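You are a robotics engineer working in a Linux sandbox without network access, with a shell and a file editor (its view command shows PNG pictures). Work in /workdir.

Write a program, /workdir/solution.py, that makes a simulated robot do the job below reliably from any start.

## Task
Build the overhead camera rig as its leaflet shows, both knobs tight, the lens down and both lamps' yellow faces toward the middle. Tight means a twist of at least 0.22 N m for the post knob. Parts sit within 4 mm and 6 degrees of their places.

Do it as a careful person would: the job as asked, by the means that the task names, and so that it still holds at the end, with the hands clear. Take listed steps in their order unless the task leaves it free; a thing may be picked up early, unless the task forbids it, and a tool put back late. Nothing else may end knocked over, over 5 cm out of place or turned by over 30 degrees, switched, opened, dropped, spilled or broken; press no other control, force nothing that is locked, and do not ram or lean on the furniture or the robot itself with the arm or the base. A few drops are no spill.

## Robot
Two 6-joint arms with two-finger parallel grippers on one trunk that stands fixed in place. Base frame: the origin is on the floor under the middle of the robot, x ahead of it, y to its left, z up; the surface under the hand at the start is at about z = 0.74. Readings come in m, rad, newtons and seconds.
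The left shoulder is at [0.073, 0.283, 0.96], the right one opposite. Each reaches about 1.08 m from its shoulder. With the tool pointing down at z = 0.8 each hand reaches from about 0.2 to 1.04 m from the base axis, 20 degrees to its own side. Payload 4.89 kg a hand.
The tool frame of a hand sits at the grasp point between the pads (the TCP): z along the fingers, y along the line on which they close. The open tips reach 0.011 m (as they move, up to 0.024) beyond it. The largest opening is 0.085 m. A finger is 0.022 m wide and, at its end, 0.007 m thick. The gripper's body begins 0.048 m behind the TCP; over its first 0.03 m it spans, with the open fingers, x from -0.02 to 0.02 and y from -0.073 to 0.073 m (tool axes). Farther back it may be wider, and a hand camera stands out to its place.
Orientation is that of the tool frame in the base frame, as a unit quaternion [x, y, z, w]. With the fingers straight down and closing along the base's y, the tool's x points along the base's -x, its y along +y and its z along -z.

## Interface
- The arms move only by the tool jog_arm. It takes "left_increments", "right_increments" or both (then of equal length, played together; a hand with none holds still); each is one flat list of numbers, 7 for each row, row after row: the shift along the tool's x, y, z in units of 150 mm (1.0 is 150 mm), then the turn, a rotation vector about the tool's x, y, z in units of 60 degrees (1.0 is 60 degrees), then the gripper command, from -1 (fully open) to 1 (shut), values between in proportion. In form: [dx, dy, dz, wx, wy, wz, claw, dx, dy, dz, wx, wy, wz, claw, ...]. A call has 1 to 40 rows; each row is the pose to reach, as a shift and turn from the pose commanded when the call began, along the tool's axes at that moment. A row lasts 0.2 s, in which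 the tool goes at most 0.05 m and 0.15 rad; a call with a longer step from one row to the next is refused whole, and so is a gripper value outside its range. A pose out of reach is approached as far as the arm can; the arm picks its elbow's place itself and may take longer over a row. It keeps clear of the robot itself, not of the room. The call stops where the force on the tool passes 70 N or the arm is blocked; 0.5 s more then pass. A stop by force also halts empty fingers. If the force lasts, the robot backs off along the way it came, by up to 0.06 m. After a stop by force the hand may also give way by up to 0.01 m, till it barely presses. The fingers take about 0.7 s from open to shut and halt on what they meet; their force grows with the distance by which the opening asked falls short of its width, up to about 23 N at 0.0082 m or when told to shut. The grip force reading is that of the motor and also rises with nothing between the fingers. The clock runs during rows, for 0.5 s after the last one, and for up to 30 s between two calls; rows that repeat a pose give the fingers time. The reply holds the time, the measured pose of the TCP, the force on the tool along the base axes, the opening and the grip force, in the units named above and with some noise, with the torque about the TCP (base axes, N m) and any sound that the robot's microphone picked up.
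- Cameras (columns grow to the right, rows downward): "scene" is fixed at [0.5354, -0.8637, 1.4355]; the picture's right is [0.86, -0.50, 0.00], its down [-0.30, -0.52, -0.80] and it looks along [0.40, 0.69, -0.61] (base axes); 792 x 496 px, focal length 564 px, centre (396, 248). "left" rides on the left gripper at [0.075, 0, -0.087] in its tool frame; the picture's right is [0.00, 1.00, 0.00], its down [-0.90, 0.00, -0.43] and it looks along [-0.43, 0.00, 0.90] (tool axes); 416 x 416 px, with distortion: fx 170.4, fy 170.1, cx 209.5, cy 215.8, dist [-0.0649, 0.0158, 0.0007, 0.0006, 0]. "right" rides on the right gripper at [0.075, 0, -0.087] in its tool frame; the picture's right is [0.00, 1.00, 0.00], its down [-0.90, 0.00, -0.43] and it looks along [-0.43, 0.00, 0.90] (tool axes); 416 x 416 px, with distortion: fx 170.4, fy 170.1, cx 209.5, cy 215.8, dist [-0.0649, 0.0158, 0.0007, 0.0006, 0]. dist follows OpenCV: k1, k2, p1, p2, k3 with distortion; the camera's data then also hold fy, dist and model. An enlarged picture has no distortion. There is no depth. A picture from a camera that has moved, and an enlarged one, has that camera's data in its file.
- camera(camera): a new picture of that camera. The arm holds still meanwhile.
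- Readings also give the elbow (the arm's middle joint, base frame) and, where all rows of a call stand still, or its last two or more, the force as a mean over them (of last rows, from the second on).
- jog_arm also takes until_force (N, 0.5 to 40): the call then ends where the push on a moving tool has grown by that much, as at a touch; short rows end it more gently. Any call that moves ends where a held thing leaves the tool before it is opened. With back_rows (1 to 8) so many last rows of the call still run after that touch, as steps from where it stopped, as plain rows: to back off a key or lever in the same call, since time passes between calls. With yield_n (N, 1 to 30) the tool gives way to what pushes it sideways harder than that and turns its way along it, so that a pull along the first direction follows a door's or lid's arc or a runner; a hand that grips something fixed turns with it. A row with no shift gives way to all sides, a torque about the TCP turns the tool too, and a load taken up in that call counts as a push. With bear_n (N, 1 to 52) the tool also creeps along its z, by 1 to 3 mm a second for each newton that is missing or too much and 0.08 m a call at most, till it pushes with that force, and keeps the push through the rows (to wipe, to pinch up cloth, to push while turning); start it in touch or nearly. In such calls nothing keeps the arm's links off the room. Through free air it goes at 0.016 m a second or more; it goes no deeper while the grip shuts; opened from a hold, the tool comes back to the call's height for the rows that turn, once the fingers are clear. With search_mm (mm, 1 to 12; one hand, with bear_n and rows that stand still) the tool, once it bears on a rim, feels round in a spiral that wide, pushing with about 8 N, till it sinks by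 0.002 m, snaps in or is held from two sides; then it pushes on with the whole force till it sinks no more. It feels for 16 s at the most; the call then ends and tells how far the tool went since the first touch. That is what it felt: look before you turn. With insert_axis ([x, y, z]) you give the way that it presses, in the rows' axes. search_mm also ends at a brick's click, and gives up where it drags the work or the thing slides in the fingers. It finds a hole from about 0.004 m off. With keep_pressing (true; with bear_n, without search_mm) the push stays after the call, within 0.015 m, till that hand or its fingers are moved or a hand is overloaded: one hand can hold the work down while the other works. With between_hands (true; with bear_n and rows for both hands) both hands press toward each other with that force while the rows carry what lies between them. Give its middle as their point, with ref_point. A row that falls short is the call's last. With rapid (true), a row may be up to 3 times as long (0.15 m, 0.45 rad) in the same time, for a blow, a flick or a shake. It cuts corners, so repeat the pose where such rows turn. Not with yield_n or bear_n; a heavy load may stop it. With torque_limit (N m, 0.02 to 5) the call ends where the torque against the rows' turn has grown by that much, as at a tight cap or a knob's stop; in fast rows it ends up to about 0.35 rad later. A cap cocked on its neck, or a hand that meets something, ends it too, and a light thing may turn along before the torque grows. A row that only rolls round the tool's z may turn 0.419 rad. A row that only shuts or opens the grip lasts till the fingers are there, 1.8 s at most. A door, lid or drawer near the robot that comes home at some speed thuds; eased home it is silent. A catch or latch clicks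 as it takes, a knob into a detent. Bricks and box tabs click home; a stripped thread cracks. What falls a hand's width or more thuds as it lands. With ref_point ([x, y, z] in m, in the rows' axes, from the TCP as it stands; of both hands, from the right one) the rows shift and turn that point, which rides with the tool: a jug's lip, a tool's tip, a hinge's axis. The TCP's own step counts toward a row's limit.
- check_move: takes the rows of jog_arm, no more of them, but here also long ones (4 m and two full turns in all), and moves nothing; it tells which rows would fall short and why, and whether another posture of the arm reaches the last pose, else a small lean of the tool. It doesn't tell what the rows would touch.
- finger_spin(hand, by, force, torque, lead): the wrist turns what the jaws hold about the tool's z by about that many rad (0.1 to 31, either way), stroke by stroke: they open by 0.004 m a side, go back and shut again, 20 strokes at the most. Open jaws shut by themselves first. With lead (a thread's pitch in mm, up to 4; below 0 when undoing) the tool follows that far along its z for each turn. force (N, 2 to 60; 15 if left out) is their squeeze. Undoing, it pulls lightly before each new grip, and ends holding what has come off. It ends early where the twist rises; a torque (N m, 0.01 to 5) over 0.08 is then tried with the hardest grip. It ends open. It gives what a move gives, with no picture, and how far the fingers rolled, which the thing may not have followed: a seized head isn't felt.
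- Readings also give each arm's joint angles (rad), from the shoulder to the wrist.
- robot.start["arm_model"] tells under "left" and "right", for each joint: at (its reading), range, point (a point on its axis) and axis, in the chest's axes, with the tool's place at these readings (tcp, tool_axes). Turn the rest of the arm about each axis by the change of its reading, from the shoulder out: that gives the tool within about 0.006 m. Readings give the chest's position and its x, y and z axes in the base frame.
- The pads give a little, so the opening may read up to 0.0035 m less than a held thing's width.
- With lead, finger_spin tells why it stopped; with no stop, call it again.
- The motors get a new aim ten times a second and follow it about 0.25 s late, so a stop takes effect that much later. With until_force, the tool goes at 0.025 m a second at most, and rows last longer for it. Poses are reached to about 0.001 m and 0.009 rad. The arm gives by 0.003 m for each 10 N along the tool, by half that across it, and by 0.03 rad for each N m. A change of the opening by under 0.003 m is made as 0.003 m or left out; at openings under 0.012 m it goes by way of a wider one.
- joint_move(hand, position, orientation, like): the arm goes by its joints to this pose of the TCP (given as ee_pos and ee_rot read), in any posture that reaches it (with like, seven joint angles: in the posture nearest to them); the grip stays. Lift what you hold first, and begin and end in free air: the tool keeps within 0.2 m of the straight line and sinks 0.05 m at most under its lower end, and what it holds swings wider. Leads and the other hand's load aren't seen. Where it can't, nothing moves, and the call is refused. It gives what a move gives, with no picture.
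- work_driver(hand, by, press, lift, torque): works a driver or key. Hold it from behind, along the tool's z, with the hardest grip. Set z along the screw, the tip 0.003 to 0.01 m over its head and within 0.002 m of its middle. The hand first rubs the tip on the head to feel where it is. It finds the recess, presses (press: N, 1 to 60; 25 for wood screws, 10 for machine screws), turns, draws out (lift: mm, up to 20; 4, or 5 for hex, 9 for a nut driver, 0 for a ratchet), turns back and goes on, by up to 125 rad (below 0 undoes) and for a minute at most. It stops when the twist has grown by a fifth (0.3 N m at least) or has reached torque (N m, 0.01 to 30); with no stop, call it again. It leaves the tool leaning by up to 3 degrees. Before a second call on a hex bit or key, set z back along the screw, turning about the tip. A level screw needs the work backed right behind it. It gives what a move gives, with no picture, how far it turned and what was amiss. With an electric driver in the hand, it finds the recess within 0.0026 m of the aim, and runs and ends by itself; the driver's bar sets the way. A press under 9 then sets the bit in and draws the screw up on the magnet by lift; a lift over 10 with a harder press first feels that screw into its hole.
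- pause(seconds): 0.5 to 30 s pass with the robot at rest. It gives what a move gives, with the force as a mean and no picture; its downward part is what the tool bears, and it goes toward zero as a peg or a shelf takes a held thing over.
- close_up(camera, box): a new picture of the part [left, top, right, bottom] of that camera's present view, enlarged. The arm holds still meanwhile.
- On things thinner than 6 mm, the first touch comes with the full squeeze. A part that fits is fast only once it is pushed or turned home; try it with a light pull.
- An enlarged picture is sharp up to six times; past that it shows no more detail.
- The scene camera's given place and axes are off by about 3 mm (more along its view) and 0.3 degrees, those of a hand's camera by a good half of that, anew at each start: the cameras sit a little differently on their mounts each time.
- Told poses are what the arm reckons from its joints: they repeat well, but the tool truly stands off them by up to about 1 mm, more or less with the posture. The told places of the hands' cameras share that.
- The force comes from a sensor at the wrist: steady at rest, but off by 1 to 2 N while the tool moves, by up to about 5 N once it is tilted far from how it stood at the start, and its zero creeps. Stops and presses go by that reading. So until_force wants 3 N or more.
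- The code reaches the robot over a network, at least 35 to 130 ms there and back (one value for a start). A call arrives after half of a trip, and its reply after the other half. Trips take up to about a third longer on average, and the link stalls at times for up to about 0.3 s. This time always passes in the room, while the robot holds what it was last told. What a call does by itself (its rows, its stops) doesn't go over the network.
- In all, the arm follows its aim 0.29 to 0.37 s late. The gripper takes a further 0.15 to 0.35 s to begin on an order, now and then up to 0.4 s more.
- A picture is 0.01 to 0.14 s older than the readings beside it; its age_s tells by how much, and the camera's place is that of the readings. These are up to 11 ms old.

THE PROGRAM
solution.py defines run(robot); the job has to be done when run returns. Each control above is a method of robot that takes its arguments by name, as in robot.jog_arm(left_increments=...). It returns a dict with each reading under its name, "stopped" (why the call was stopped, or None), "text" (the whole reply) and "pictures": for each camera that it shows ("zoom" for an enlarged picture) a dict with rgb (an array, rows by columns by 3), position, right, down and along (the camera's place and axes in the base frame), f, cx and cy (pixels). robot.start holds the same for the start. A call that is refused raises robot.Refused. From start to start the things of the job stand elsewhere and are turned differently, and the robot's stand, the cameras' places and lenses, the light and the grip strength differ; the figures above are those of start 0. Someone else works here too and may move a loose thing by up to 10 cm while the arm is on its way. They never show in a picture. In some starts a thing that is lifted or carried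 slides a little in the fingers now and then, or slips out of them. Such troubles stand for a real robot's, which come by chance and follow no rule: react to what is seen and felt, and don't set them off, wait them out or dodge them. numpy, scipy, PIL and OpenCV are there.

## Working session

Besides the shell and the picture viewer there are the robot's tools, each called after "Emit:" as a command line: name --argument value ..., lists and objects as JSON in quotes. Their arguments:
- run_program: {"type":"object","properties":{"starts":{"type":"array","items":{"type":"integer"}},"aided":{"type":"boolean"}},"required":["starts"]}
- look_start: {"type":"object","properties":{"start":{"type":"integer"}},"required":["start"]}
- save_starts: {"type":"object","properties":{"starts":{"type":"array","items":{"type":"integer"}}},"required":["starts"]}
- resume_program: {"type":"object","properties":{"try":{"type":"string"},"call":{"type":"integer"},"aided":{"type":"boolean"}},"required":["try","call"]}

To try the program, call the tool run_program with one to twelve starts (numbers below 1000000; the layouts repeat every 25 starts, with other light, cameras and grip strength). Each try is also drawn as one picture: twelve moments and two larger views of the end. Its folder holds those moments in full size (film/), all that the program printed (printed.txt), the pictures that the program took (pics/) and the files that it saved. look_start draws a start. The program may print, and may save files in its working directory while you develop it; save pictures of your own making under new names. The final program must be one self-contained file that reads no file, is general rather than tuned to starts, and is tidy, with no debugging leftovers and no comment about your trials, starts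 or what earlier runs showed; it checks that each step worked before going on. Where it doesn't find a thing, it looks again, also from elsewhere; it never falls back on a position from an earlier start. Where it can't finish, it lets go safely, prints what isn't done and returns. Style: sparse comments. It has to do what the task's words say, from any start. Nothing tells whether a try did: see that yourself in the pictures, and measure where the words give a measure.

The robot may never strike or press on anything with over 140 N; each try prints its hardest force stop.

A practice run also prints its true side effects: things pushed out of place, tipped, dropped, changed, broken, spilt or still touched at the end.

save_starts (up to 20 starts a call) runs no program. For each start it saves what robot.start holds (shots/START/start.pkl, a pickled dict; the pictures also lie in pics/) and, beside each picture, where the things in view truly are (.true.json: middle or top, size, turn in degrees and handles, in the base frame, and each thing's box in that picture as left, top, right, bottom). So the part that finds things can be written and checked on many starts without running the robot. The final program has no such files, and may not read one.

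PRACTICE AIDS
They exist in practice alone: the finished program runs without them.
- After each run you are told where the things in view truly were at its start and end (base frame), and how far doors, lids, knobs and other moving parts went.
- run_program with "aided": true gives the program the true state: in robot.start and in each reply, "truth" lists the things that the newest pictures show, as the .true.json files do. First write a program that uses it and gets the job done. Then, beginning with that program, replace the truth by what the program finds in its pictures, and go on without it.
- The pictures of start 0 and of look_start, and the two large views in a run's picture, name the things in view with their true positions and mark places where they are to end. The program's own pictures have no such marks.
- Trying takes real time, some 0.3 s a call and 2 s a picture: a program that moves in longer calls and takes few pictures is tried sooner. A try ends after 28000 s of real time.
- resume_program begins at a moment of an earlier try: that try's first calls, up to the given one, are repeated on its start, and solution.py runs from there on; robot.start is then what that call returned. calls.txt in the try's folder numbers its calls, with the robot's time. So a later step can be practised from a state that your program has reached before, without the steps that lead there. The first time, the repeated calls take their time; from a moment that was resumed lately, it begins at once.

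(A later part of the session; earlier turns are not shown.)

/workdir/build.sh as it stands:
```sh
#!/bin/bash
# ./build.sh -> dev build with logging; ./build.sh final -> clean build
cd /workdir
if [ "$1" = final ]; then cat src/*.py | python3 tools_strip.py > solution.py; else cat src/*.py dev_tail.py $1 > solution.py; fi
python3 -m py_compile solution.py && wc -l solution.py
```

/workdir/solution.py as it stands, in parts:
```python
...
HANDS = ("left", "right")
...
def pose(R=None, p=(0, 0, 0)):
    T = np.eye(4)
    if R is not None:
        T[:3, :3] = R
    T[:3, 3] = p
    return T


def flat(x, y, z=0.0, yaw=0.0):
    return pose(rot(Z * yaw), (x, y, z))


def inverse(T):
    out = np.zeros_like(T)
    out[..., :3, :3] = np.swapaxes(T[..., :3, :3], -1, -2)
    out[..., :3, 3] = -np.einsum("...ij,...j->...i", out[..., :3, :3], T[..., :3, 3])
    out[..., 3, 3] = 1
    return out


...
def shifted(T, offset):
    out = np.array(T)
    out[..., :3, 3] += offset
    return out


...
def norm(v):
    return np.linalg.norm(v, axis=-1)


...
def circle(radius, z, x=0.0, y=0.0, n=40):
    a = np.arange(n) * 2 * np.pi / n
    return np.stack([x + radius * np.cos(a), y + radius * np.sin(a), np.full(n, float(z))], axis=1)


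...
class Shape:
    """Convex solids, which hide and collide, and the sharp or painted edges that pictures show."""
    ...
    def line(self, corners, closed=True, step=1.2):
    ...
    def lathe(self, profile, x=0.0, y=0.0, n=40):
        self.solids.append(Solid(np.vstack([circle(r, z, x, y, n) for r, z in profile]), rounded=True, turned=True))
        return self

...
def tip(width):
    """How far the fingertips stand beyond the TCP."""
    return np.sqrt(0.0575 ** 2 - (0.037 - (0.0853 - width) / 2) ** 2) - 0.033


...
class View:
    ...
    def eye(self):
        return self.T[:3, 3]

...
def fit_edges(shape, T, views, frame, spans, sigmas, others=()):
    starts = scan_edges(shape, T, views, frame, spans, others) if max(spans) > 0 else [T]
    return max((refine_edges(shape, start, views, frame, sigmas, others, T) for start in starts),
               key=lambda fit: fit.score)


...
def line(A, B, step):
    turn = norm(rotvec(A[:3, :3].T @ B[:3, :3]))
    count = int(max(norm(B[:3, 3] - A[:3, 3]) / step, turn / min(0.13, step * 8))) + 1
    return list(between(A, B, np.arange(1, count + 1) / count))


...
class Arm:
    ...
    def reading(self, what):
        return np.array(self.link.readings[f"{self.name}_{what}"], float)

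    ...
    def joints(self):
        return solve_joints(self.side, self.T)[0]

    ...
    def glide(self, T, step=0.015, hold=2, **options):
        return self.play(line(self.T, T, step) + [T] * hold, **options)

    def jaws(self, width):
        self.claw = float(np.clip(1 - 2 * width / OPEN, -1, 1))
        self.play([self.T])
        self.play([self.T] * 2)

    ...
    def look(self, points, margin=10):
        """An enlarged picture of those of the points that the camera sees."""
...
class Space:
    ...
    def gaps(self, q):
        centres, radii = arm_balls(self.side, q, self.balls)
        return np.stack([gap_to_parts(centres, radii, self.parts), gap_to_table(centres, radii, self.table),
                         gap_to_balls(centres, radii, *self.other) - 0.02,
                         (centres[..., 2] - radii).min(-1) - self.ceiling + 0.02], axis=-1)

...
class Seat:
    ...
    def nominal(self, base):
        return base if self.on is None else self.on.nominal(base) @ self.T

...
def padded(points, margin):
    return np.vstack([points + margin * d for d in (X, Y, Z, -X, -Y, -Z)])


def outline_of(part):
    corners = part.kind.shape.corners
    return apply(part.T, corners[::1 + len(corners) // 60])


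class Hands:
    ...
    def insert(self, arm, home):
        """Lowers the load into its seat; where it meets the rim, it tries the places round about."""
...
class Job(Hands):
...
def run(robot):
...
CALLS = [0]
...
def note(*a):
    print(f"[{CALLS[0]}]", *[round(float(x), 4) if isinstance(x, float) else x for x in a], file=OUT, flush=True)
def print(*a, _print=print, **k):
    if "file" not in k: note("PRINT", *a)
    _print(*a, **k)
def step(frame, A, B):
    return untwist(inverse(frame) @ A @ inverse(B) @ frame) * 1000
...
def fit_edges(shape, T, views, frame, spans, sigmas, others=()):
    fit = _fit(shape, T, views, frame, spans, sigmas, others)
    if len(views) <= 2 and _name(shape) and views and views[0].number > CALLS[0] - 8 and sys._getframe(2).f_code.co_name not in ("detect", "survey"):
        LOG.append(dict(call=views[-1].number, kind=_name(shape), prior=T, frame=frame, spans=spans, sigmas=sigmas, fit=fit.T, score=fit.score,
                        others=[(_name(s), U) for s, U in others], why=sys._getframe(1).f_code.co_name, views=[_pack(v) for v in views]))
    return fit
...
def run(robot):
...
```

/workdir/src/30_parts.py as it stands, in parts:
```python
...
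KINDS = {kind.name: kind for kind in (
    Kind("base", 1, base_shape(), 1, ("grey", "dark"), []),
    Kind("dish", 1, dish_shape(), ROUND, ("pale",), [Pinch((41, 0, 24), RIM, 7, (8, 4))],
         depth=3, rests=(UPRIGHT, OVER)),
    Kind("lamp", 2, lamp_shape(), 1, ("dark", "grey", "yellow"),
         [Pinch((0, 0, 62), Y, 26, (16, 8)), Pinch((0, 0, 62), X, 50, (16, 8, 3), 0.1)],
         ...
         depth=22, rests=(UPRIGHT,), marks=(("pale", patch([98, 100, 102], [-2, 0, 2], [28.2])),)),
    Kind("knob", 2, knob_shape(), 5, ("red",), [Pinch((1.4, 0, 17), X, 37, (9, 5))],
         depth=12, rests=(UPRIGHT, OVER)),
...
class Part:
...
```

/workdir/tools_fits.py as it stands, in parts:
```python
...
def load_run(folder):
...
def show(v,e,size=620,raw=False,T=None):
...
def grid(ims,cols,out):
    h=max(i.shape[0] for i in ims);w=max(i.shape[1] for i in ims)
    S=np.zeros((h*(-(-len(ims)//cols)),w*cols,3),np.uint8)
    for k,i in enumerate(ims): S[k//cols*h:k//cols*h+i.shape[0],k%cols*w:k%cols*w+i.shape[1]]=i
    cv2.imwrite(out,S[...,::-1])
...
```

Emit:
run_program --starts '[5,0,2]'

```text
start 5: the program ran to its end; ended at 111 s after 82 calls; force stops 0; side effects: none; picture: runs/008_start5/film.png
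truly, at the start (base frame, m): rig base middle [0.845, -0.041, 0.76], turned -94.0 degrees; prop dish middle [0.951, -0.301, 0.756], turned -174.0 degrees; cross bar middle [0.707, -0.075, 0.754], turned -90.0 degrees; square post middle [0.758, 0.368, 0.75], turned -120.0 degrees; camera cradle middle [0.802, -0.436, 0.75], turned 98.0 degrees; pocket camera middle [0.697, -0.345, 0.766], turned 157.0 degrees; diffuser hood middle [0.997, -0.126, 0.756], turned 18.0 degrees; microphone middle [0.919, -0.432, 0.773], turned -92.0 degrees; video lamp middle [0.719, 0.196, 0.781], turned 3.0 degrees; microphone windscreen middle [1.018, -0.432, 0.761], turned 0.0 degrees; diffuser hood middle [0.638, 0.12, 0.756], turned 101.0 degrees; square post middle [0.812, 0.27, 0.75], turned -95.0 degrees; video lamp middle [0.894, 0.186, 0.781], turned 179.0 degrees; post knob middle [0.71, -0.473, 0.75], turned 81.0 degrees; post knob middle [0.814, -0.273, 0.75], turned -120.0 degrees; chili relish pot middle [0.677, 0.51, 0.758], turned -90.0 degrees
truly, at the end (base frame, m): rig base middle [0.831, -0.039, 0.76], turned -90.0 degrees; prop dish middle [0.951, -0.301, 0.756], turned -174.0 degrees; cross bar middle [0.707, -0.075, 0.754], turned -90.0 degrees; square post middle [0.758, 0.368, 0.75], turned -120.0 degrees; camera cradle middle [0.802, -0.436, 0.75], turned 98.0 degrees; pocket camera middle [0.697, -0.345, 0.766], turned 157.0 degrees; diffuser hood middle [0.997, -0.126, 0.756], turned 18.0 degrees; microphone middle [0.919, -0.432, 0.773], turned -92.0 degrees; video lamp middle [0.719, 0.196, 0.781], turned 3.0 degrees; microphone windscreen middle [1.018, -0.432, 0.761], turned 0.0 degrees; diffuser hood middle [0.638, 0.12, 0.756], turned 101.0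 degrees; square post middle [0.812, 0.27, 0.75], turned -95.0 degrees; video lamp middle [0.894, 0.186, 0.781], turned 179.0 degrees; post knob middle [0.71, -0.473, 0.75], turned 81.0 degrees; post knob middle [0.814, -0.273, 0.75], turned -120.0 degrees; camera rig leaflet middle [1.147, 0.159, 0.873], turned -96.0 degrees
place_base()
    ~~~~~~~~~~~~~~~^^
  File "solution.py", line 1873, in place_base
    layout.order_twins()
    ~~~~~~~~~~~~~~~~~~^^
  File "solution.py", line 1425, in order_twins
    self.seats.sort(key=rank)
    ~~~~~~~~~~~~~~~^^^^^^^^^^
  File "solution.py", line 1424, in rank
    return list(KINDS).index(seat.kind.name), -norm(seat.nominal(self.base.T)[:3, 3] - np.mean(places, axis=0))
                                                                 ^^^^^^^^^
  File "solution.py", line 1367, in base
    return self.seats[0].part
           ~~~~~~~~~~^^^
IndexError: list index out of range

start 0: the program ran to its end; ended at 82 s after 64 calls; force stops 0; side effects: rg bar is still touched; picture: runs/008_start0/film.png
truly, at the start (base frame, m): rig base middle [0.876, -0.072, 0.76], turned -85.0 degrees; prop dish middle [1.042, -0.393, 0.756], turned 117.0 degrees; cross bar middle [0.734, -0.086, 0.754], turned -91.0 degrees; square post middle [0.822, 0.334, 0.75], turned -91.0 degrees; camera cradle middle [0.806, -0.387, 0.75], turned -137.0 degrees; pocket camera middle [0.671, -0.353, 0.766], turned -86.0 degrees; diffuser hood middle [0.778, 0.182, 0.756], turned -72.0 degrees; microphone middle [0.662, -0.257, 0.773], turned 29.0 degrees; video lamp middle [0.666, 0.125, 0.781], turned 129.0 degrees; microphone windscreen middle [0.851, -0.515, 0.761], turned -100.0 degrees; diffuser hood middle [0.666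, 0.022, 0.756], turned -81.0 degrees; square post middle [0.76, 0.268, 0.75], turned -78.0 degrees; video lamp middle [0.773, 0.418, 0.781], turned -16.0 degrees; post knob middle [1.044, -0.184, 0.75], turned -145.0 degrees; post knob middle [1.08, -0.495, 0.75], turned 119.0 degrees; chili relish pot middle [0.677, 0.51, 0.758], turned -90.0 degrees
truly, at the end (base frame, m): rig base middle [0.876, -0.072, 0.76], turned -85.0 degrees; prop dish middle [1.042, -0.393, 0.756], turned 117.0 degrees; cross bar middle [0.734, -0.086, 0.784], turned -91.0 degrees; square post middle [0.822, 0.334, 0.75], turned -91.0 degrees; camera cradle middle [0.806, -0.387, 0.75], turned -137.0 degrees; pocket camera middle [0.671, -0.353, 0.766], turned -86.0 degrees; diffuser hood middle [0.778, 0.182, 0.756], turned -72.0 degrees; microphone middle [0.662, -0.257, 0.773], turned 29.0 degrees; video lamp middle [0.666, 0.125, 0.781], turned 129.0 degrees; microphone windscreen middle [0.851, -0.515, 0.761], turned -100.0 degrees; diffuser hood middle [0.666, 0.022, 0.756], turned -81.0 degrees; square post middle [0.76, 0.268, 0.75], turned -78.0 degrees; video lamp middle [0.773, 0.418, 0.781], turned -16.0 degrees; post knob middle [1.044, -0.184, 0.75], turned -145.0 degrees; post knob middle [1.08, -0.495, 0.75], turned 119.0 degrees
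^^^^^^^^^^^^^^^^^^
  File "solution.py", line 2029, in outer
    return inner(self, *a, **k)
  File "solution.py", line 1809, in stage
    if self.take(arm, part, carry):
       ~~~~~~~~~^^^^^^^^^^^^^^^^^^
  File "solution.py", line 1700, in take
    self.check_load(arm)
    ~~~~~~~~~~~~~~~^^^^^
  File "solution.py", line 1669, in check_load
    note("  load", "SLID" * slid, round(firm.score, 2), round(fit.score, 2), step(frame, firm.T, part.T), step(frame, fit.T, part.T), arm.width, arm.force)
                   ~~~~~~~^~~~~~
TypeError: can't multiply sequence by non-int of type 'numpy.bool'

start 2: the program ran to its end; ended at 190 s after 136 calls; force stops 0; side effects: none; picture: runs/008_start2/film.png
truly, at the start (base frame, m): rig base middle [0.879, -0.161, 0.76], turned -83.0 degrees; prop dish middle [1.092, -0.409, 0.756], turned -77.0 degrees; cross bar middle [0.703, -0.081, 0.754], turned -91.0 degrees; square post middle [0.795, 0.219, 0.75], turned -88.0 degrees; camera cradle middle [0.761, -0.437, 0.75], turned -86.0 degrees; pocket camera middle [0.907, -0.428, 0.766], turned 102.0 degrees; diffuser hood middle [0.944, 0.195, 0.756], turned 174.0 degrees; microphone middle [0.743, -0.328, 0.773], turned 75.0 degrees; video lamp middle [0.928, 0.066, 0.781], turned 104.0 degrees; microphone windscreen middle [0.686, -0.433, 0.761], turned 5.0 degrees; diffuser hood middle [0.786, 0.291, 0.756], turned -91.0 degrees; square post middle [0.793, 0.175, 0.75], turned -90.0 degrees; video lamp middle [0.801, 0.121, 0.781], turned -149.0 degrees; post knob middle [1.079, -0.317, 0.75], turned 93.0 degrees; post knob middle [0.894, -0.536, 0.75], turned -29.0 degrees; chili relish pot middle [0.677, 0.41, 0.758], turned -90.0 degrees
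truly, at the end (base frame, m): rig base middle [0.82, -0.112, 0.76], turned -84.0 degrees; prop dish middle [1.092, -0.409, 0.756], turned -77.0 degrees; cross bar middle [0.684, -0.016, 0.754], turned -91.0 degrees; square post middle [0.795, 0.219, 0.75], turned -88.0 degrees; camera cradle middle [0.761, -0.437, 0.75], turned -86.0 degrees; pocket camera middle [0.907, -0.428, 0.766], turned 102.0 degrees; diffuser hood middle [0.944, 0.195, 0.756], turned 174.0 degrees; microphone middle [0.743, -0.328, 0.773], turned 75.0 degrees; video lamp middle [0.928, 0.066, 0.781], turned 104.0 degrees; microphone windscreen middle [0.686, -0.433, 0.761], turned 5.0 degrees; diffuser hood middle [0.786, 0.291, 0.756], turned -91.0 degrees; square post middle [0.793, 0.175, 0.75], turned -90.0 degrees; video lamp middle [0.801, 0.121, 0.781], turned -149.0 degrees; post knob middle [1.079, -0.317, 0.75], turned 93.0 degrees; post knob middle [0.894, -0.536, 0.75], turned -29.0 degrees; camera rig leaflet middle [1.106, 0.097, 0.873], turned -94.0 degrees
Trouble: the bar is not where it was
place_base()
    ~~~~~~~~~~~~~~~^^
  File "solution.py", line 1873, in place_base
    layout.order_twins()
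    ~~~~~~~~~~~~~~~~~~^^
  File "solution.py", line 1425, in order_twins
    self.seats.sort(key=rank)
    ~~~~~~~~~~~~~~~^^^^^^^^^^
  File "solution.py", line 1424, in rank
    return list(KINDS).index(seat.kind.name), -norm(seat.nominal(self.base.T)[:3, 3] - np.mean(places, axis=0))
                                                                 ^^^^^^^^^
  File "solution.py", line 1367, in base
    return self.seats[0].part
           ~~~~~~~~~~^^^
IndexError: list index out of range
```

```bash
cd /workdir && sed -i 's/        self.seats.sort(key=rank)/        self.seats = sorted(self.seats, key=rank)/' src/60_layout.py && sed -i 's/"SLID" \* slid/"SLID" if slid else ""/' src/70_hands.py && ./build.sh && cat runs/008_start2/log.txt | cut -c1-220 | head -30
```

```text
2046 solution.py
[50] found 15
[50] BLOCKER bar
[57]   loose bar [np.float64(0.02), np.float64(0.02)] [-8.5  8.1 -6.5 -0.  -0.  71.8]
[57] PRINT Trouble: the bar is not where it was
[102] found [('bar', np.float64(0.38), array([686.2, -16.3, 753.7]), array([-0.,  0.,  1.]))]
[109]   fixed base 0.71 808 [-0.1 -1.7 -0.   5.5  1.8 -4.7] [0.1 0.1 0.2]
[121]   fixed base 0.66 1379 [-2.6 -0.3  0.6 -1.  -0.2 -4.6] [0.1 0.1 0.1]
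[128]   dragged None [array([ 2.3, -5.8,  0.9]), array([ 4.8, -2.2, -0.2])]
[136]   base 0.47 [ 819.4 -113.1  740.1] -84.2129
[136] PRINT place_base()
    ~~~~~~~~~~~~~~~^^
  File "solution.py", line 1873, in place_base
    layout.order_twins()
    ~~~~~~~~~~~~~~~~~~^^
  File "solution.py", line 1425, in order_twins
    self.seats.sort(key=rank)
    ~~~~~~~~~~~~~~~^^^^^^^^^^
  File "solution.py", line 1424, in rank
    return list(KINDS).index(seat.kind.name), -norm(seat.nominal(self.base.T)[:3, 3] - np.mean(places, axis=0))
                                                                 ^^^^^^^^^
  File "solution.py", line 1367, in base
    return self.seats[0].part
           ~~~~~~~~~~^^^
IndexError: list index out of range

[136] cpu 61.5666
```

Emit:
run_program --starts '[5]'

```text
start 5: the program ran to its end; ended at 1095 s after 714 calls; force stops 0; side effects: none; picture: runs/009_start5/film.png
truly, at the start (base frame, m): rig base middle [0.845, -0.041, 0.76], turned -94.0 degrees; prop dish middle [0.951, -0.301, 0.756], turned -174.0 degrees; cross bar middle [0.707, -0.075, 0.754], turned -90.0 degrees; square post middle [0.758, 0.368, 0.75], turned -120.0 degrees; camera cradle middle [0.802, -0.436, 0.75], turned 98.0 degrees; pocket camera middle [0.697, -0.345, 0.766], turned 157.0 degrees; diffuser hood middle [0.997, -0.126, 0.756], turned 18.0 degrees; microphone middle [0.919, -0.432, 0.773], turned -92.0 degrees; video lamp middle [0.719, 0.196, 0.781], turned 3.0 degrees; microphone windscreen middle [1.018, -0.432, 0.761], turned 0.0 degrees; diffuser hood middle [0.638, 0.12, 0.756], turned 101.0 degrees; square post middle [0.812, 0.27, 0.75], turned -95.0 degrees; video lamp middle [0.894, 0.186, 0.781], turned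 179.0 degrees; post knob middle [0.71, -0.473, 0.75], turned 81.0 degrees; post knob middle [0.814, -0.273, 0.75], turned -120.0 degrees; chili relish pot middle [0.677, 0.51, 0.758], turned -90.0 degrees
truly, at the end (base frame, m): rig base middle [0.832, -0.04, 0.76], turned -91.0 degrees; prop dish middle [0.852, -0.04, 0.768], turned -165.0 degrees; cross bar middle [0.853, -0.04, 0.936], turned -90.0 degrees; square post middle [0.85, -0.189, 0.848], turned -90.0 degrees; camera cradle middle [0.802, -0.436, 0.75], turned 98.0 degrees; pocket camera middle [0.697, -0.345, 0.766], turned 157.0 degrees; diffuser hood middle [0.796, -0.144, 0.82], turned -1.0 degrees; microphone middle [0.919, -0.432, 0.773], turned -92.0 degrees; video lamp middle [0.798, 0.066, 0.793], turned 0.0 degrees; microphone windscreen middle [1.018, -0.432, 0.761], turned 0.0 degrees; diffuser hood middle [0.797, 0.066, 0.82], turned 180.0 degrees; square post middle [0.853, 0.11, 0.848], turned -91.0 degrees; video lamp middle [0.796, -0.144, 0.793], turned 179.0 degrees; post knob middle [0.71, -0.473, 0.75], turned 81.0 degrees; post knob middle [0.853, 0.11, 0.942], turned -109.0 degrees; artichoke fritter middle [0.677, 0.61, 0.758], turned -114.0 degrees
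Trouble: the fingers met something
Trouble: the knob does not sit right
Trouble: not found: knob
Trouble: not found: knob
Trouble: not found: knob
Trouble: not found: knob
Not done: knob, knob, cradle, camera, microphone, windscreen
```

```bash
cd /workdir && cat > tools_log.sh <<'EOF'
#!/bin/bash
# tools_log.sh RUNDIR [grep pattern] -> compact log
sed -e 's/np.float64(\([^)]*\))/\1/g; s/array(//g; s/\([0-9]\)\. /\1 /g; s/\([0-9]\)\.\]/\1]/g; s/-0 /0 /g; s/  */ /g; s/\[ /[/g; s/ \]/]/g' $1/log.txt | grep -E "${2:-.}" | cut -c1-${3:-200}
EOF
chmod +x tools_log.sh; ./tools_log.sh runs/009_start5 . 330
```

```text
[50] found 15
[57] fixed base 0.59 649 [0.3 1.3 2.4 7.8 -0.1 -1.6] [0.1 0.1 0.2]
[68] fixed base 0.58 1380 [-1.7 0.6 2.3 -12.4 -0.2 -5.8] [0.1 0.1 0.1]
[74] dragged None [[6.5, -2.7, -0.4]), [3.4, 1.6, 3.3])]
[82] base 0.46 [831.5 -40.4 738] -90.6297
[82] MOUNT dish 0.17 -1 lean [18, 18] t 108.1
[89] fixed base 0.49 636 [0.1 1.1 1.2 -8.4 3.1 -0.6] [0.1 0.1 0.1]
[93] loose dish [0.6] [0.5 1.3 -0.8 0 0 0]
[97] PRINT Trouble: the fingers met something
[143] gone dish 0.0
[143] found [('dish', 0.67, [932.2, -374 , 755.9]), [-0., 0., 1]))]
[143] MOUNT dish 0.17 -1 lean [18, 18] t 173.8
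[149] fixed base 0.39 680 [0 0.7 2.9 -2.5 14.2 -7.1] [0.1 0.1 0.2]
[153] loose dish [0.46] [0.8 2.2 -0.8 0 0 0]
[159] grip right 0.0048 0.007 [-0.1 -0.7 0.1 -4.2 -0.1 -2.2]
[163] load SLID 0.21 0.33 [0.3 0 0 1.3 3.4 0.7] [2.4 3.6 -9.3 -41.9 39.7 -0.1] 0.0048 [-0.1 1.2 -2]
[167] load SLID 0.27 0.35 [-0.4 0 -0.1 1.6 0.3 -2.5] [-1.9 -0.2 -0.5 -6.8 -53.7 1.6] 0.0048 [-0.4 1.3 -1.1]
[171] load 0.33 0.33 [0.1 0.5 0.4 -3.4 -2.4 1.4] [2.1 3.4 -4.7 -14 17.2 -10.1] 0.0048 [-0.4 0.1 -1.3]
[175] load 0.39 0.37 [0.6 0 -0.3 12.9 1.1 3.1] [0.4 -0.1 0 13 15 5.1] 0.0048 [0.3 1.1 -1.3]
[177] probe [0 0] [-0.4 0.5 8.1 2.3 -3.4 0.1] -> 6.4 True [-0.6 -0.9 1.5] [10 -9 4]
[181] load 0.35 0.34 [-0.3 0.2 -0.3 10.5 -1.3 -1.2] [0.4 3.6 -8.8 -25.8 38.1 24.5] 0.0048 [-0.8 1.3 -1]
[183] probe [-2.2 -0.3] [-2.7 -0.1 8 2.5 3.4 1.9] -> 6.7 True [0.2 0.2 2.7] [-12 -8 -3]
[187] load SLID 0.38 0.45 [0.4 0.3 0.1 4.4 2.6 1.5] [-0.3 -0.7 5.3 38.8 35 1.1] 0.0048 [1.8 3.5 -0.6]
[190] probe [2.2 0.3] [1.8 -0.6 7.9 -3.2 2.6 -0.1] -> 4.3 True [-0.3 0.2 2.1] [-6 -3 0]
[194] load 0.5 0.53 [-0.2 0 0.1 3.7 -1.8 -0.9] [-0.2 -0.3 1.4 13.6 -1.8 -9.8] 0.0048 [-1.5 0.7 -1.1]
[197] probe [-0.8 -2] [-1.1 -1.5 8.2 -1.2 0.6 0.3] -> 2.9 True [0.2 0.8 2.4] [-33 -5 -1]
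[201] load 0.49 0.53 [-0.2 -0.1 0.2 1.3 1 -1.5] [-0.2 -0.4 1.5 11.6 4.1 -8.6] 0.0048 [-0.2 0.7 -1.7]
[204] probe [0.8 2] [1.5 1.8 8.4 -1.2 2.6 0] -> 4.6 True [-0.7 -0.3 1.4] [3 -6 3]
[208] load 0.49 0.52 [-0.2 -0.2 0.1 1.1 1.3 -1.9] [-0.2 -0.5 1.4 11 4.1 -9.9] 0.0048 [-0.1 0.3 -1.8]
[211] probe [1.4 -1.7] [1 -1.7 8.3 -1.5 -0.8 4.9] -> 4.0 True [0.1 -0.8 0.9] [1 -11 4]
[215] load 0.49 0.51 [-0.3 -0.3 0 2.7 -0.1 -2] [-0.3 -0.6 1.4 12.7 1.3 -8.6] 0.0048 [-0.3 0.3 -1.3]
[217] probe [-1.4 1.7] [-0.9 1.8 8.1 -1.6 -0.5 -3.9] -> 2.1 True [-0.2 1.4 2.1] [-18 -4 1]
[224] fixed dish 0.52 688 [0.3 -0.1 -1.2 -3.1 10.9 6.5] [0.1 0.1 0.1]
[224] VERIFY dish 0.52 1.3 0.7
[224] MOUNT lamp 0.16 1 lean [20, 20] t 273.7
[231] fixed base 0.33 496 [1.4 0.9 1.1 0.9 -2 -0.8] [0.2 0.1 0.2]
[235] loose lamp [0.73, 0.42] [0.3 -0.6 0.5 0 0 -6.5]
[240] grip left 0.026 0.026 [-0.3 0.6 -0.3 1.8 -3 3.8]
[242] load 0.78 0.81 [0.1 0.1 -0.1 -1.2 -2.5 1.5] [0.3 0.1 -0.1 -0.6 -8.4 2.7] 0.026 [-0.2 -0.7 -1.9]
[244] load 0.71 0.71 [0.1 0.5 0.1 1.9 -2.3 1.3] [-0.9 0.4 0.6 -5.2 17.1 5.4] 0.026 [-0.3 -0.2 -1.8]
[246] load 0.7 0.71 [0 -0.5 -0.1 0.2 -1.9 -0.4] [0.1 -0.5 -0.2 0.7 -5.6 0.8] 0.026 [-0.2 -0.9 -0.4]
[248] probe [0 0] [0.5 -0.3 20.7 -2.3 0 0.5] -> 0.2 True [0.1 -0.7 1] [8 -1 3]
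[255] fixed lamp 0.64 796 [0 0.1 0 2.3 5.2 0.4] [0.1 0 0.1]
[255] VERIFY lamp 0.64 0.1 0.3
[255] MOUNT lamp 0.02 1 lean [0, 0] t 333.6
[261] fixed base 0.5 469 [0 0.9 1.7 3 -5.9 2] [0.1 0.1 0.3]
[265] loose lamp [0.67, 0.34] [-0.2 -0.6 0.9 0 0 -1.4]
[270] grip left 0.026 0.026 [0.1 -0.3 0.5 2 0 3.3]
[272] load 0.83 0.85 [-0.3 -0.2 -0.1 -9.2 -3.1 -0.4] [-0.3 -0.2 0 -10.3 -7.3 -0.5] 0.026 [0.4 -0.8 -1.6]
[274] load 0.68 0.69 [-0.1 0.3 0.1 0.7 -1.1 0.9] [-0.2 0.2 0.8 -0.2 -6.1 1.5] 0.026 [-0.1 -0.4 -0.9]
[276] load 0.6 0.6 [-0.1 0 0.1 1.4 -2.1 0.2] [-0.2 -0.1 0.8 0.7 -10.6 0.4] 0.026 [0 -0.4 -0.3]
[280] probe [0 0] [0.4 -0.2 21 -0.8 -3.1 3.4] -> 0.2 True [0 0.8 0.7] [-11 -1 2]
[287] fixed lamp 0.59 611 [0.5 -0.2 -0.3 5 2.2 0.2] [0.1 0 0.1]
[287] VERIFY lamp 0.59 0.6 0.3
[287] MOUNT hood 0.25 -1 lean [20, 20] t 381.9
[294] fixed lamp 0.71 658 [-1 -0.2 0.2 -6.1 4 -3.7] [0.1 0 0.1]
[298] loose hood [0.64] [0.1 0.9 1.2 0 0 -0.4]
[303] grip right 0.0336 0.0336 [0.5 -0.7 0.1 1.1 1.5 2.1]
[305] load 0.75 0.75 [-0.3 0.4 -0.5 0.3 -4.6 -4] [-0.3 0.4 -0.5 0.4 -5.5 -4.3] 0.0336 [-0.6 1 -0.8]
[307] load SLID 0.34 0.56 [0.9 -0.1 0.8 0.4 -5.2 -5.9] [1.4 -0.4 1.7 1.4 16.8 1.9] 0.0336 [-0.1 1.1 -0.4]
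[309] load 0.57 0.57 [0.1 -0.1 0.1 -0.3 -0.2 1] [0 -0.1 0.2 -0.4 -1.1 1.1] 0.0336 [-0.4 0.8 -1.2]
[311] load 0.59 0.59 [0.1 -0.2 0 -1.3 0.5 0.6] [0.1 -0.2 0 -1.9 0.8 0.7] 0.0336 [-0.5 0.9 0.5]
[313] probe [0 0] [0.1 -0.1 34.8 -1.4 -2.1 0.4] -> 0.9 True [-0.9 -0.5 1.7] [5 -4 2]
[320] fixed hood 0.72 622 [-0.3 -0.1 0.1 -6 1.2 1.3] [0 0 0.1]
[320] VERIFY hood 0.72 0.3 0.4
[320] MOUNT hood 0.06 1 lean [0, 0] t 434.8
[327] fixed lamp 0.61 613 [-0.8 0.1 1.2 -2 -10.6 1] [0.1 0 0.1]
[331] loose hood [0.6] [0.6 0.6 2 0 0 -1]
[339] grip left 0.0336 0.0336 [0.3 0.2 -0.2 -3.1 2.5 -1.4]
[341] load 0.71 0.75 [-0.3 0.6 -0.1 -1.3 13.4 1.4] [-0.3 0.6 -0.3 -1.6 22.5 1.3] 0.0336 [0.8 -0.5 -0.1]
[343] load 0.69 0.7 [-0.3 -0.8 -0.3 -0.6 2.3 -0.1] [-0.3 -0.8 -0.4 -0.5 5.4 -0.1] 0.0336 [0 -1.1 -0.1]
[345] load 0.67 0.67 [-0.2 0.3 -0.2 0.2 3.6 0.3] [-0.2 0.3 -0.2 0.3 5.8 0.2] 0.0336 [1 -1 0.2]
[347] probe [0 0] [-0.4 -0.2 35.2 0.1 -1.1 -3.5] -> -0.6 True [0.2 0.3 1] [-1 5 1]
[354] fixed hood 0.81 528 [0.1 0.4 -0.9 3 3.8 -0.5] [0 0 0.1]
[354] VERIFY hood 0.81 1.0 0.3
[354] MOUNT post 0.97 1 lean [30, 60] t 495.6
[360] fixed base 0.66 739 [1.6 0.4 1.6 0 -0.9 3.7] [0.1 0 0.1]
[364] loose post [0.62, 0.58] [0.2 -0.3 0 0 0 -1.7]
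[369] grip left 0.02 0.02 [-0.1 0.2 0.2 1 -0.2 3.6]
[371] load 0.87 0.87 [0.1 0.3 -0.2 1 1.8 -1] [-0.3 0.4 -2.2 1.4 -6.5 -1.1] 0.02 [1.3 -1.1 -0.4]
[373] load 0.82 0.83 [-0.1 -0.1 0 0.6 -0.6 -1.5] [-0.3 -0.1 0.6 0.6 3.6 -1.8] 0.02 [-0.7 -0.7 -2.5]
[375] load 0.82 0.8 [-0.2 -0.4 0 0.8 -1.5 -2.3] [-0.1 -0.4 -0.1 0.5 -7.6 -2.3] 0.02 [-1.1 -1.2 -1.3]
[381] probe [0 0] [1.3 -0.4 33.1 -3.8 -5.8 2.2] -> 0.7 True [0 0.3 1.9] [-1 -8 -5]
[388] fixed post 0.53 941 [-0.1 -0.1 0.3 -0.6 0.8 5.6] [0.2 0.1 0.2]
[388] VERIFY post 0.53 0.4 0.3
[388] MOUNT post 0.98 1 lean [20, 70] t 562.2
[394] fixed base 0.55 731 [1.2 0.5 1.7 3.5 -4.7 3.3] [0.1 0 0]
[398] loose post [0.48, 0.44] [-0.1 -0.5 0.4 0 0 -1.5]
[404] grip left 0.02 0.02 [-0.5 0.3 0.3 -0.7 3 -2.3]
[406] load 0.84 0.8 [-0.2 0.1 -0.2 -0.3 1.2 1.1] [-2.5 0.1 -1.7 -0.2 15.9 1] 0.02 [1.1 -0.3 -1.2]
[408] load 0.81 0.82 [0.1 -0.1 0 0.7 0.6 -2.2] [0.3 -0.1 0.4 0.8 -1.2 -2.5] 0.02 [-0.5 -1.5 -2]
[410] load 0.83 0.83 [-0.1 0.2 0 0.4 -0.4 -0.5] [-0.4 0.2 0.6 0.7 7.9 -0.8] 0.02 [-1 -1 -1.8]
[412] probe [0 0] [0.5 0.4 32.9 -4.3 0.5 -0.2] -> 0.3 True [0 -0.7 1.5] [2 -7 9]
[419] fixed post 0.6 846 [-0.3 0.4 0.2 -0.9 1.7 5.8] [0.2 0.1 0.1]
[419] VERIFY post 0.6 0.5 0.4
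[419] MOUNT bar 0.52 -1 lean [10, 10] t 616.3
[426] fixed post 0.68 460 [-1.4 0.5 -0.7 1.2 -4.7 -3.7] [0.1 0.9 0.6]
[430] fixed post 0.6 172 [-1.5 1.6 -1 0.9 -0.8 -4.1] [0.1 0.1 0.2]
[434] loose bar [0.65, 0.47] [-0.8 2.3 1.7 0 0 0.6]
[439] grip right 0.0499 0.05 [-0.5 0.7 0 4.3 -2.4 0.6]
[441] load 0.79 0.79 [-0.6 0.4 -0.3 -0.3 2.1 -0.6] [-0.7 0.4 -0.4 0 2.4 -0.8] 0.0499 [-0.4 0.4 -4.5]
[443] load 0.8 0.8 [-0.2 0.1 -0.1 -0.8 -0.6 1] [-0.3 0.1 -0.2 -1.6 -1.4 1.3] 0.0499 [-0.8 1 -4.2]
[445] load 0.76 0.76 [-0.3 0.1 -0.1 -0.6 -2.4 -1.1] [-0.4 0.1 -0.1 -0.8 -4.3 -1.2] 0.0499 [-0.5 0.9 -4.8]
[448] probe [0 0] [0.2 0.3 26.6 2.7 0.3 1.6] -> -0.5 True [0.1 0 1.9] [5 -5 0]
[455] fixed bar 0.81 957 [0.7 -0.1 -0.4 -2.8 -2.2 -0.4] [0.1 0.1 0.2]
[455] VERIFY bar 0.81 0.8 0.2
[455] STAGE knob 0.8546
[461] loose knob [0.54] [1.3 2.3 -0.8 0 0 6]
[467] grip right 0.0384 0.037 [-0.2 -0.5 0.5 4.9 4 -1.1]
[469] load 0.54 0.6 [-0.3 -0.8 -0.2 -1.2 -0.6 3.3] [-0.4 -0.9 -0.3 -12.7 23.6 3.4] 0.0384 [0.3 0.3 -1.2]
[471] load 0.51 0.57 [-0.1 -0.2 0.2 -2.7 5.2 -1.2] [0 -0.2 0.1 -19.5 17.4 -3.9] 0.038 [0.4 0.1 -0.3]
[473] load SLID 0.47 0.58 [0 -0.1 0.4 -3.9 4.6 -0.6] [0.3 0 0 -22.3 25 -4.4] 0.038 [-0.4 -0.1 -0.2]
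[475] load 0.55 0.57 [-0.3 -0.3 -0.1 0.3 -1.1 0.5] [-0.5 -0.3 0.1 0.5 -8.2 -0.7] 0.038 [0 0.4 -1.5]
[477] load 0.59 0.59 [-0.1 0 -0.2 -0.6 -0.9 0.8] [-0.1 0 -0.2 -2.3 -1.7 1.5] 0.038 [-0.3 -0.1 0.4]
[478] set down -0.0013 [0.3 0.5 0.6]
[485] loose knob [0.52] [-0.2 -0.6 -0.9 0 0 -11.7]
[485] MOUNT knob 0.3 1 lean [0, 0] t 724.9
[492] fixed post 0.65 220 [-0.2 0.5 -0.9 2.2 2.6 -6.1] [0.2 0.2 0.4]
[496] loose knob [0.52] [0.2 0.3 0.7 0 0 -0.5]
[505] grip left 0.0384 0.037 [-0.3 0 -0.7 1 5.9 1]
[509] load SLID 0.25 0.3 [-0.3 1.2 0.2 0.3 4 -1.9] [0.7 1.1 -1.2 23.6 78.1 23.4] 0.0384 [0.6 -0.3 0.2]
[513] load SLID 0.34 0.48 [0 -0.3 -0.1 1.3 -3.3 -3] [-1.9 -0.1 2.4 11.9 -65.7 -13] 0.0384 [0.1 0 0.2]
[517] load 0.5 0.55 [0.2 0.2 -0.5 -3.1 -2.8 2] [0.2 0.1 -0.4 -19.7 -13.3 0.7] 0.0384 [0.2 -0.2 0.4]
[519] load 0.54 0.57 [0.1 0.1 -0.4 -3 -2 1.4] [0.1 0.1 -0.3 -19.3 -15.6 -1.3] 0.0384 [-0.4 0.1 0.9]
[521] probe [0 0] [-0.3 0 16.7 1.3 2.4 0.9] -> 7.4 True [-0.3 -1.4 0.5] [-11 -10 0]
[522] spin 5.5 None t: 836.0
left_ee_pos: [0.8549, 0.1043, 0.9696]
left_ee_rot: [0.991, 0.137, -0.004, -0.013]
left_ft_force: [0.1, 0.0, 0.7]
left_mean force: [0.23, -0.5, 0.11]
left_ft_torque: [0.02, 0.02, 0.0]
left_grip_width: 0.0557
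left_gripper_force: 0.1
left_joint angles: [0.227, 1.002, 0.0, 0.51, 1.496, 1.592, -2.641]
left_elbow: [0.4068, 0.3329, 1.189]
right_ee_pos: [0.4411, -0.601, 1.0596]
right_ee_rot: [-0.002, 1.0, -0.001, 0.0]
right_ft_force: [-0.7, 0.1, -0.4]
right_mean force: [-0.77, 0.17, -0.38]
righ
[523] spin 4.8 None t: 901.2
left_ee_pos: [0.8556, 0.1052, 0.9689]
left_ee_rot: [0.991, 0.137, -0.005, -0.01]
left_ft_force: [0.2, -0.3, 0.1]
left_mean force: [0.1, -0.14, 0.16]
left_ft_torque: [0.06, 0.05, 0.0]
left_grip_width: 0.0557
left_gripper_force: 0.0
left_joint angles: [0.223, 1.004, 0.0, 0.504, 1.492, 1.587, -2.644]
left_elbow: [0.408, 0.3341, 1.1879]
right_ee_pos: [0.4411, -0.601, 1.0596]
right_ee_rot: [-0.002, 1.0, -0.001, 0.0]
right_ft_force: [-1.0, 0.7, -0.1]
right_mean force: [-1.29, 0.69, -0.01]
rig
[524] STOP finger_spin the twist at the wrist rose to the torque asked for
[524] spin 5.0 the twist at the wrist rose to the torque asked for t: 939.4
left_ee_pos: [0.8548, 0.1067, 0.9691]
left_ee_rot: [0.801, 0.599, 0.003, -0.003]
left_ft_force: [0.1, 0.5, -0.1]
left_mean force: [0.08, 0.1, 0.17]
left_ft_torque: [-0.06, 0.03, 0.02]
left_grip_width: 0.0564
left_gripper_force: 0.1
left_joint angles: [0.22, 0.977, 0.0, 0.559, 1.536, 1.58, -1.635]
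left_elbow: [0.4019, 0.3361, 1.1971]
right_ee_pos: [0.4411, -0.601, 1.0596]
right_ee_rot: [-0.002, 1.0, -0.001, 0.0]
right_ft_force: [-0.9, 0.2, -0.5]
right_mean force: [-1.11, 0.35, -0.11]
rig
[531] fixed knob 0.16 268 [2.1 0.1 1.9 1.5 -5.3 -73.9] [0.3 0.4 0.7]
[531] VERIFY knob 0.16 2.8 0.3
[531] PRINT Trouble: the knob does not sit right
[576] found []
[576] PRINT Trouble: not found: knob
[622] found []
[622] PRINT Trouble: not found: knob
[668] found []
[668] PRINT Trouble: not found: knob
[714] found []
[714] PRINT Trouble: not found: knob
[714] PRINT Not done: knob, knob, cradle, camera, microphone, windscreen
[714] cpu 96.4425
```

```bash
cd /workdir && python3 tools_fits.py runs/009_start5 /tmp/a.png 153o 161p 163 175 215 224o 509 519 && echo ok
```

```text
ok
```

View /tmp/a.png

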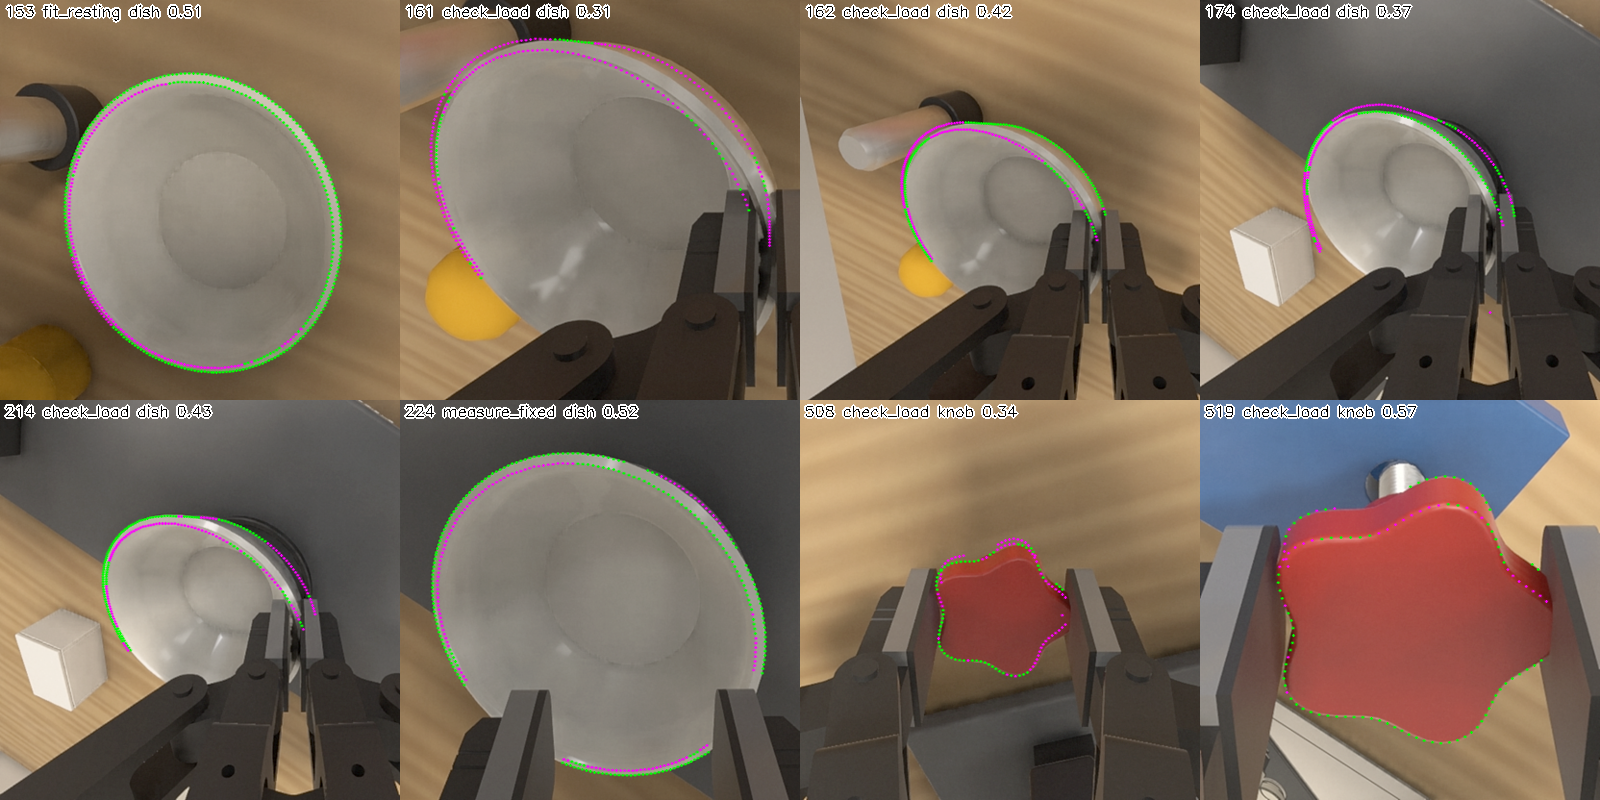

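```bash
cd /workdir && cat > tools_resume.py <<'EOF'
"""python tools_resume.py RUNDIR CALL [extra.py] -> solution.py that restores the state saved at or before CALL and goes on (extra.py may define resumed(job))"""
import sys,pickle,zlib,base64,subprocess
D=pickle.load(open(sys.argv[1]+'/fits.pkl','rb'))
call=int(sys.argv[2]); key=max(k for k in D['states'] if k<=call)
print('states',sorted(D['states']),'using',key)
blob=base64.b64encode(zlib.compress(pickle.dumps(D['states'][key]))).decode()
open('/tmp/resume_tail.py','w').write(f'''
import zlib, base64
STATE = pickle.loads(zlib.decompress(base64.b64decode("{blob}")))
CALLS[0] = {call}
_init = Job.__init__
def _restore(self, robot):
    first = dict(robot.start); pictures = {{}}
    for h in HANDS:
        r = robot.camera(camera=h); CALLS[0] += 1; pictures[h] = r["pictures"][h]
    r = robot.pause(seconds=0.5); CALLS[0] += 1
    robot.start.update(r); robot.start["pictures"] = pictures
    _init(self, robot)
    L = self.layout; cells = L.table.cells; L.table.__dict__.update(STATE["table"]); L.table.cells = cells; L.table.gaps = L.table.gaps.astype(float)
    L.parts = [Part(KINDS[n], T, s, a) for n, T, s, a in STATE["parts"]]; seats = []
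    for n, T, k in STATE["seats"]:
        seat = next(s for s in L.seats if s.kind.name == n and norm(s.nominal(np.eye(4))[:3, 3] - T[:3, 3]) < .02); seats.append(seat)
        seat.part = None if k is None else L.parts[k]
    L.seats = seats
    for k, (mount, told, wood, claw) in STATE["arms"].items():
        a = self.arms[k]; a.mount, a.told_mount, a.wood, a.claw = mount, told, wood, claw
Job.__init__ = _restore
_survey = Job.survey
SKIP = [not {int('survey' in sys.argv)}]
def _first_survey(self, *a):
    if SKIP[0] and not self.layout.missing:
        SKIP[0] = False
        if "resumed" in globals(): resumed(self)
        return
    SKIP[0] = False
    return _survey(self, *a)
Job.survey = _first_survey
'''+''.join(open(a).read() for a in sys.argv[3:] if a.endswith('.py')))
subprocess.run(['./build.sh','/tmp/resume_tail.py'])
EOF
cat > /tmp/t.py <<'EOF'
import sys; sys.path.insert(0,'/workdir')
from tools_fits import *
D=load_run('runs/009_start5')
e0=[e for e in D['fits'] if e['call']==161][0]; v0=D['view'][161]
held0=inverse(v0.tool)@e0['prior']
sh=Shape().lathe([(27, 0), (27, 5), (39, 15), (44, 30), (43.5, 31)], n=48).line(circle(42, 31))
sh2=Shape().line(circle(42,31)).line(circle(44,30.5))
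ims=[]
for c in (161,165,171,175,215):
    if c not in D['views']: c-=1
    v=D['view'][c]; frame=v.tool@flat(0,0,tip(.005)-.008)
    for s in (sh2,):
        f=fit_edges(s,v.tool@held0,[v],frame,[.003,0,.004,.15,.1,0],[.004,.001,.004,.15,.15,.15])
        print(c,round(f.score,2),step(frame,f.T,v.tool@held0),'axis in tool',(inverse(v.tool)@f.T)[:3,2].round(3))
        ims.append(show(v,dict(shape=s,fit=f.T,bodies=[],why='',kind='',score=f.score),400))
print(held0[:3,2])
grid(ims[:4],4,'/tmp/a.png')
EOF
python3 /tmp/t.py
cat > /tmp/knob.py <<'EOF'
def tighten(self, arm, home):
    knob = arm.load
    for k in range(9):
        reply = self.link.call("finger_spin", hand=arm.name, by=12.57, force=15, torque=0.3, lead=1.25)
        lines = [l for l in reply["text"].split("\n") if not l.startswith(("left_", "right", "chest", "t:"))]
        view = arm.look(padded(outline_of(Part(knob.kind, home)), 0.014), margin=2)
        frame = pose(None, home[:3, 3])
        fit = fit_edges(knob.kind.shape, shifted(home, Z * .004), [view], frame, [.004, .004, .006, 0, 0, .63], [.005] * 3 + [.001, .001, .7])
        note("  spin", round(((arm.T @ arm.held)[2, 3] - home[2, 3]) * 1000, 1), (arm.T[:3, 3] - home[:3, 3]) * 1000, "seen", round(fit.score, 2), step(frame, fit.T, home), lines, [k for k in reply if k not in self.link.robot.start])
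        if reply["stopped"]: break
    arm.jaws(0)
    note("width", arm.width, arm.joints[5])
    for sign, n in ((1, 10), (-1, 22)):
        out = []
        for k in range(n):
            arm.glide(arm.T @ flat(0, 0, 0, sign * 0.02), hold=2)
            out.append(f"{arm.joints[5]:.3f}:{arm.reading('ft_torque')[2]:.2f}")
            if sign > 0 and abs(arm.reading('ft_torque')[2]) > 0.25: break
        note(sign, " ".join(out))
    raise SystemExit
Job.tighten = tighten
EOF
sed -i 's/\[Pinch((1.4, 0, 17), X, 37, (9, 5))\]/[Pinch((0.3, 0, 17), X, 38.4, (9, 5))]/' src/30_parts.py
python3 tools_resume.py runs/009_start5 485 /tmp/knob.py
```

```text
161 0.28 [  1.94  -0.36  -3.32 -41.53 -44.29  -2.96] axis in tool [ 0.04 -0.35 -0.94]
165 0.27 [ -0.53  -0.07   4.19  31.37 -82.52  35.07] axis in tool [ 0.09 -0.28 -0.96]
170 0.42 [ -0.6   -0.4   -0.05   5.43 -98.11  10.52] axis in tool [ 0.1  -0.3  -0.95]
174 0.42 [ -0.02   0.25   4.2   33.54 -76.09  25.54] axis in tool [ 0.08 -0.28 -0.96]
214 0.42 [ -0.57   0.02   3.78  42.67 -63.84  38.26] axis in tool [ 0.07 -0.27 -0.96]
[ 0.   -0.31 -0.95]
2098 solution.py
states [0, 82, 97, 143, 224, 255, 287, 320, 354, 388, 419, 455, 485, 531, 576, 622, 668] using 485
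```

Emit:
resume_program --try "runs/009_start5" --call 485

```text
start 5: the program ran to its end; ended at 984 s after 68 calls; force stops 0; side effects: rg knob1 is still touched; picture: runs/010_start5/film.png
truly, at the start (base frame, m): rig base middle [0.845, -0.041, 0.76], turned -94.0 degrees; prop dish middle [0.951, -0.301, 0.756], turned -174.0 degrees; cross bar middle [0.707, -0.075, 0.754], turned -90.0 degrees; square post middle [0.758, 0.368, 0.75], turned -120.0 degrees; camera cradle middle [0.802, -0.436, 0.75], turned 98.0 degrees; pocket camera middle [0.697, -0.345, 0.766], turned 157.0 degrees; diffuser hood middle [0.997, -0.126, 0.756], turned 18.0 degrees; microphone middle [0.919, -0.432, 0.773], turned -92.0 degrees; video lamp middle [0.719, 0.196, 0.781], turned 3.0 degrees; microphone windscreen middle [1.018, -0.432, 0.761], turned 0.0 degrees; diffuser hood middle [0.638, 0.12, 0.756], turned 101.0 degrees; square post middle [0.812, 0.27, 0.75], turned -95.0 degrees; video lamp middle [0.894, 0.186, 0.781], turned 179.0 degrees; post knob middle [0.71, -0.473, 0.75], turned 81.0 degrees; post knob middle [0.814, -0.273, 0.75], turned -120.0 degrees; chili relish pot middle [0.677, 0.51, 0.758], turned -90.0 degrees
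truly, at the end (base frame, m): rig base middle [0.832, -0.039, 0.76], turned -91.0 degrees; prop dish middle [0.852, -0.04, 0.768], turned -165.0 degrees; cross bar middle [0.854, -0.039, 0.936], turned -89.0 degrees; camera cradle middle [0.802, -0.436, 0.75], turned 98.0 degrees; pocket camera middle [0.697, -0.345, 0.766], turned 157.0 degrees; diffuser hood middle [0.796, -0.144, 0.82], turned -1.0 degrees; microphone middle [0.919, -0.432, 0.773], turned -92.0 degrees; video lamp middle [0.798, 0.066, 0.793], turned 0.0 degrees; microphone windscreen middle [1.018, -0.432, 0.761], turned 0.0 degrees; diffuser hood middle [0.797, 0.066, 0.82], turned 180.0 degrees; square post middle [0.853, 0.111, 0.848], turned -90.0 degrees; video lamp middle [0.796, -0.144, 0.793], turned 179.0 degrees; post knob middle [0.71, -0.473, 0.75], turned 81.0 degrees; post knob middle [0.853, 0.111, 0.942], turned -90.0 degrees; camera rig leaflet middle [1.147, 0.159, 0.873], turned -96.0 degrees
call last):
  File "solution.py", line 2041, in run
    _run(robot)
    ~~~~^^^^^^^
  File "solution.py", line 1968, in run
    job.work()
    ~~~~~~~~^^
  File "solution.py", line 1959, in work
    self.assemble()
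    ~~~~~~~~~~~~~^^
  File "solution.py", line 1936, in assemble
    self.mount(seat, part, carry)
    ~~~~~~~~~~^^^^^^^^^^^^^^^^^^^
  File "solution.py", line 2029, in outer
    return inner(self, *a, **k)
  File "solution.py", line 1912, in mount
    self.tighten(arm, turned)
    ~~~~~~~~~~~~^^^^^^^^^^^^^
  File "solution.py", line 2097, in tighten
    raise SystemExit
SystemExit
```

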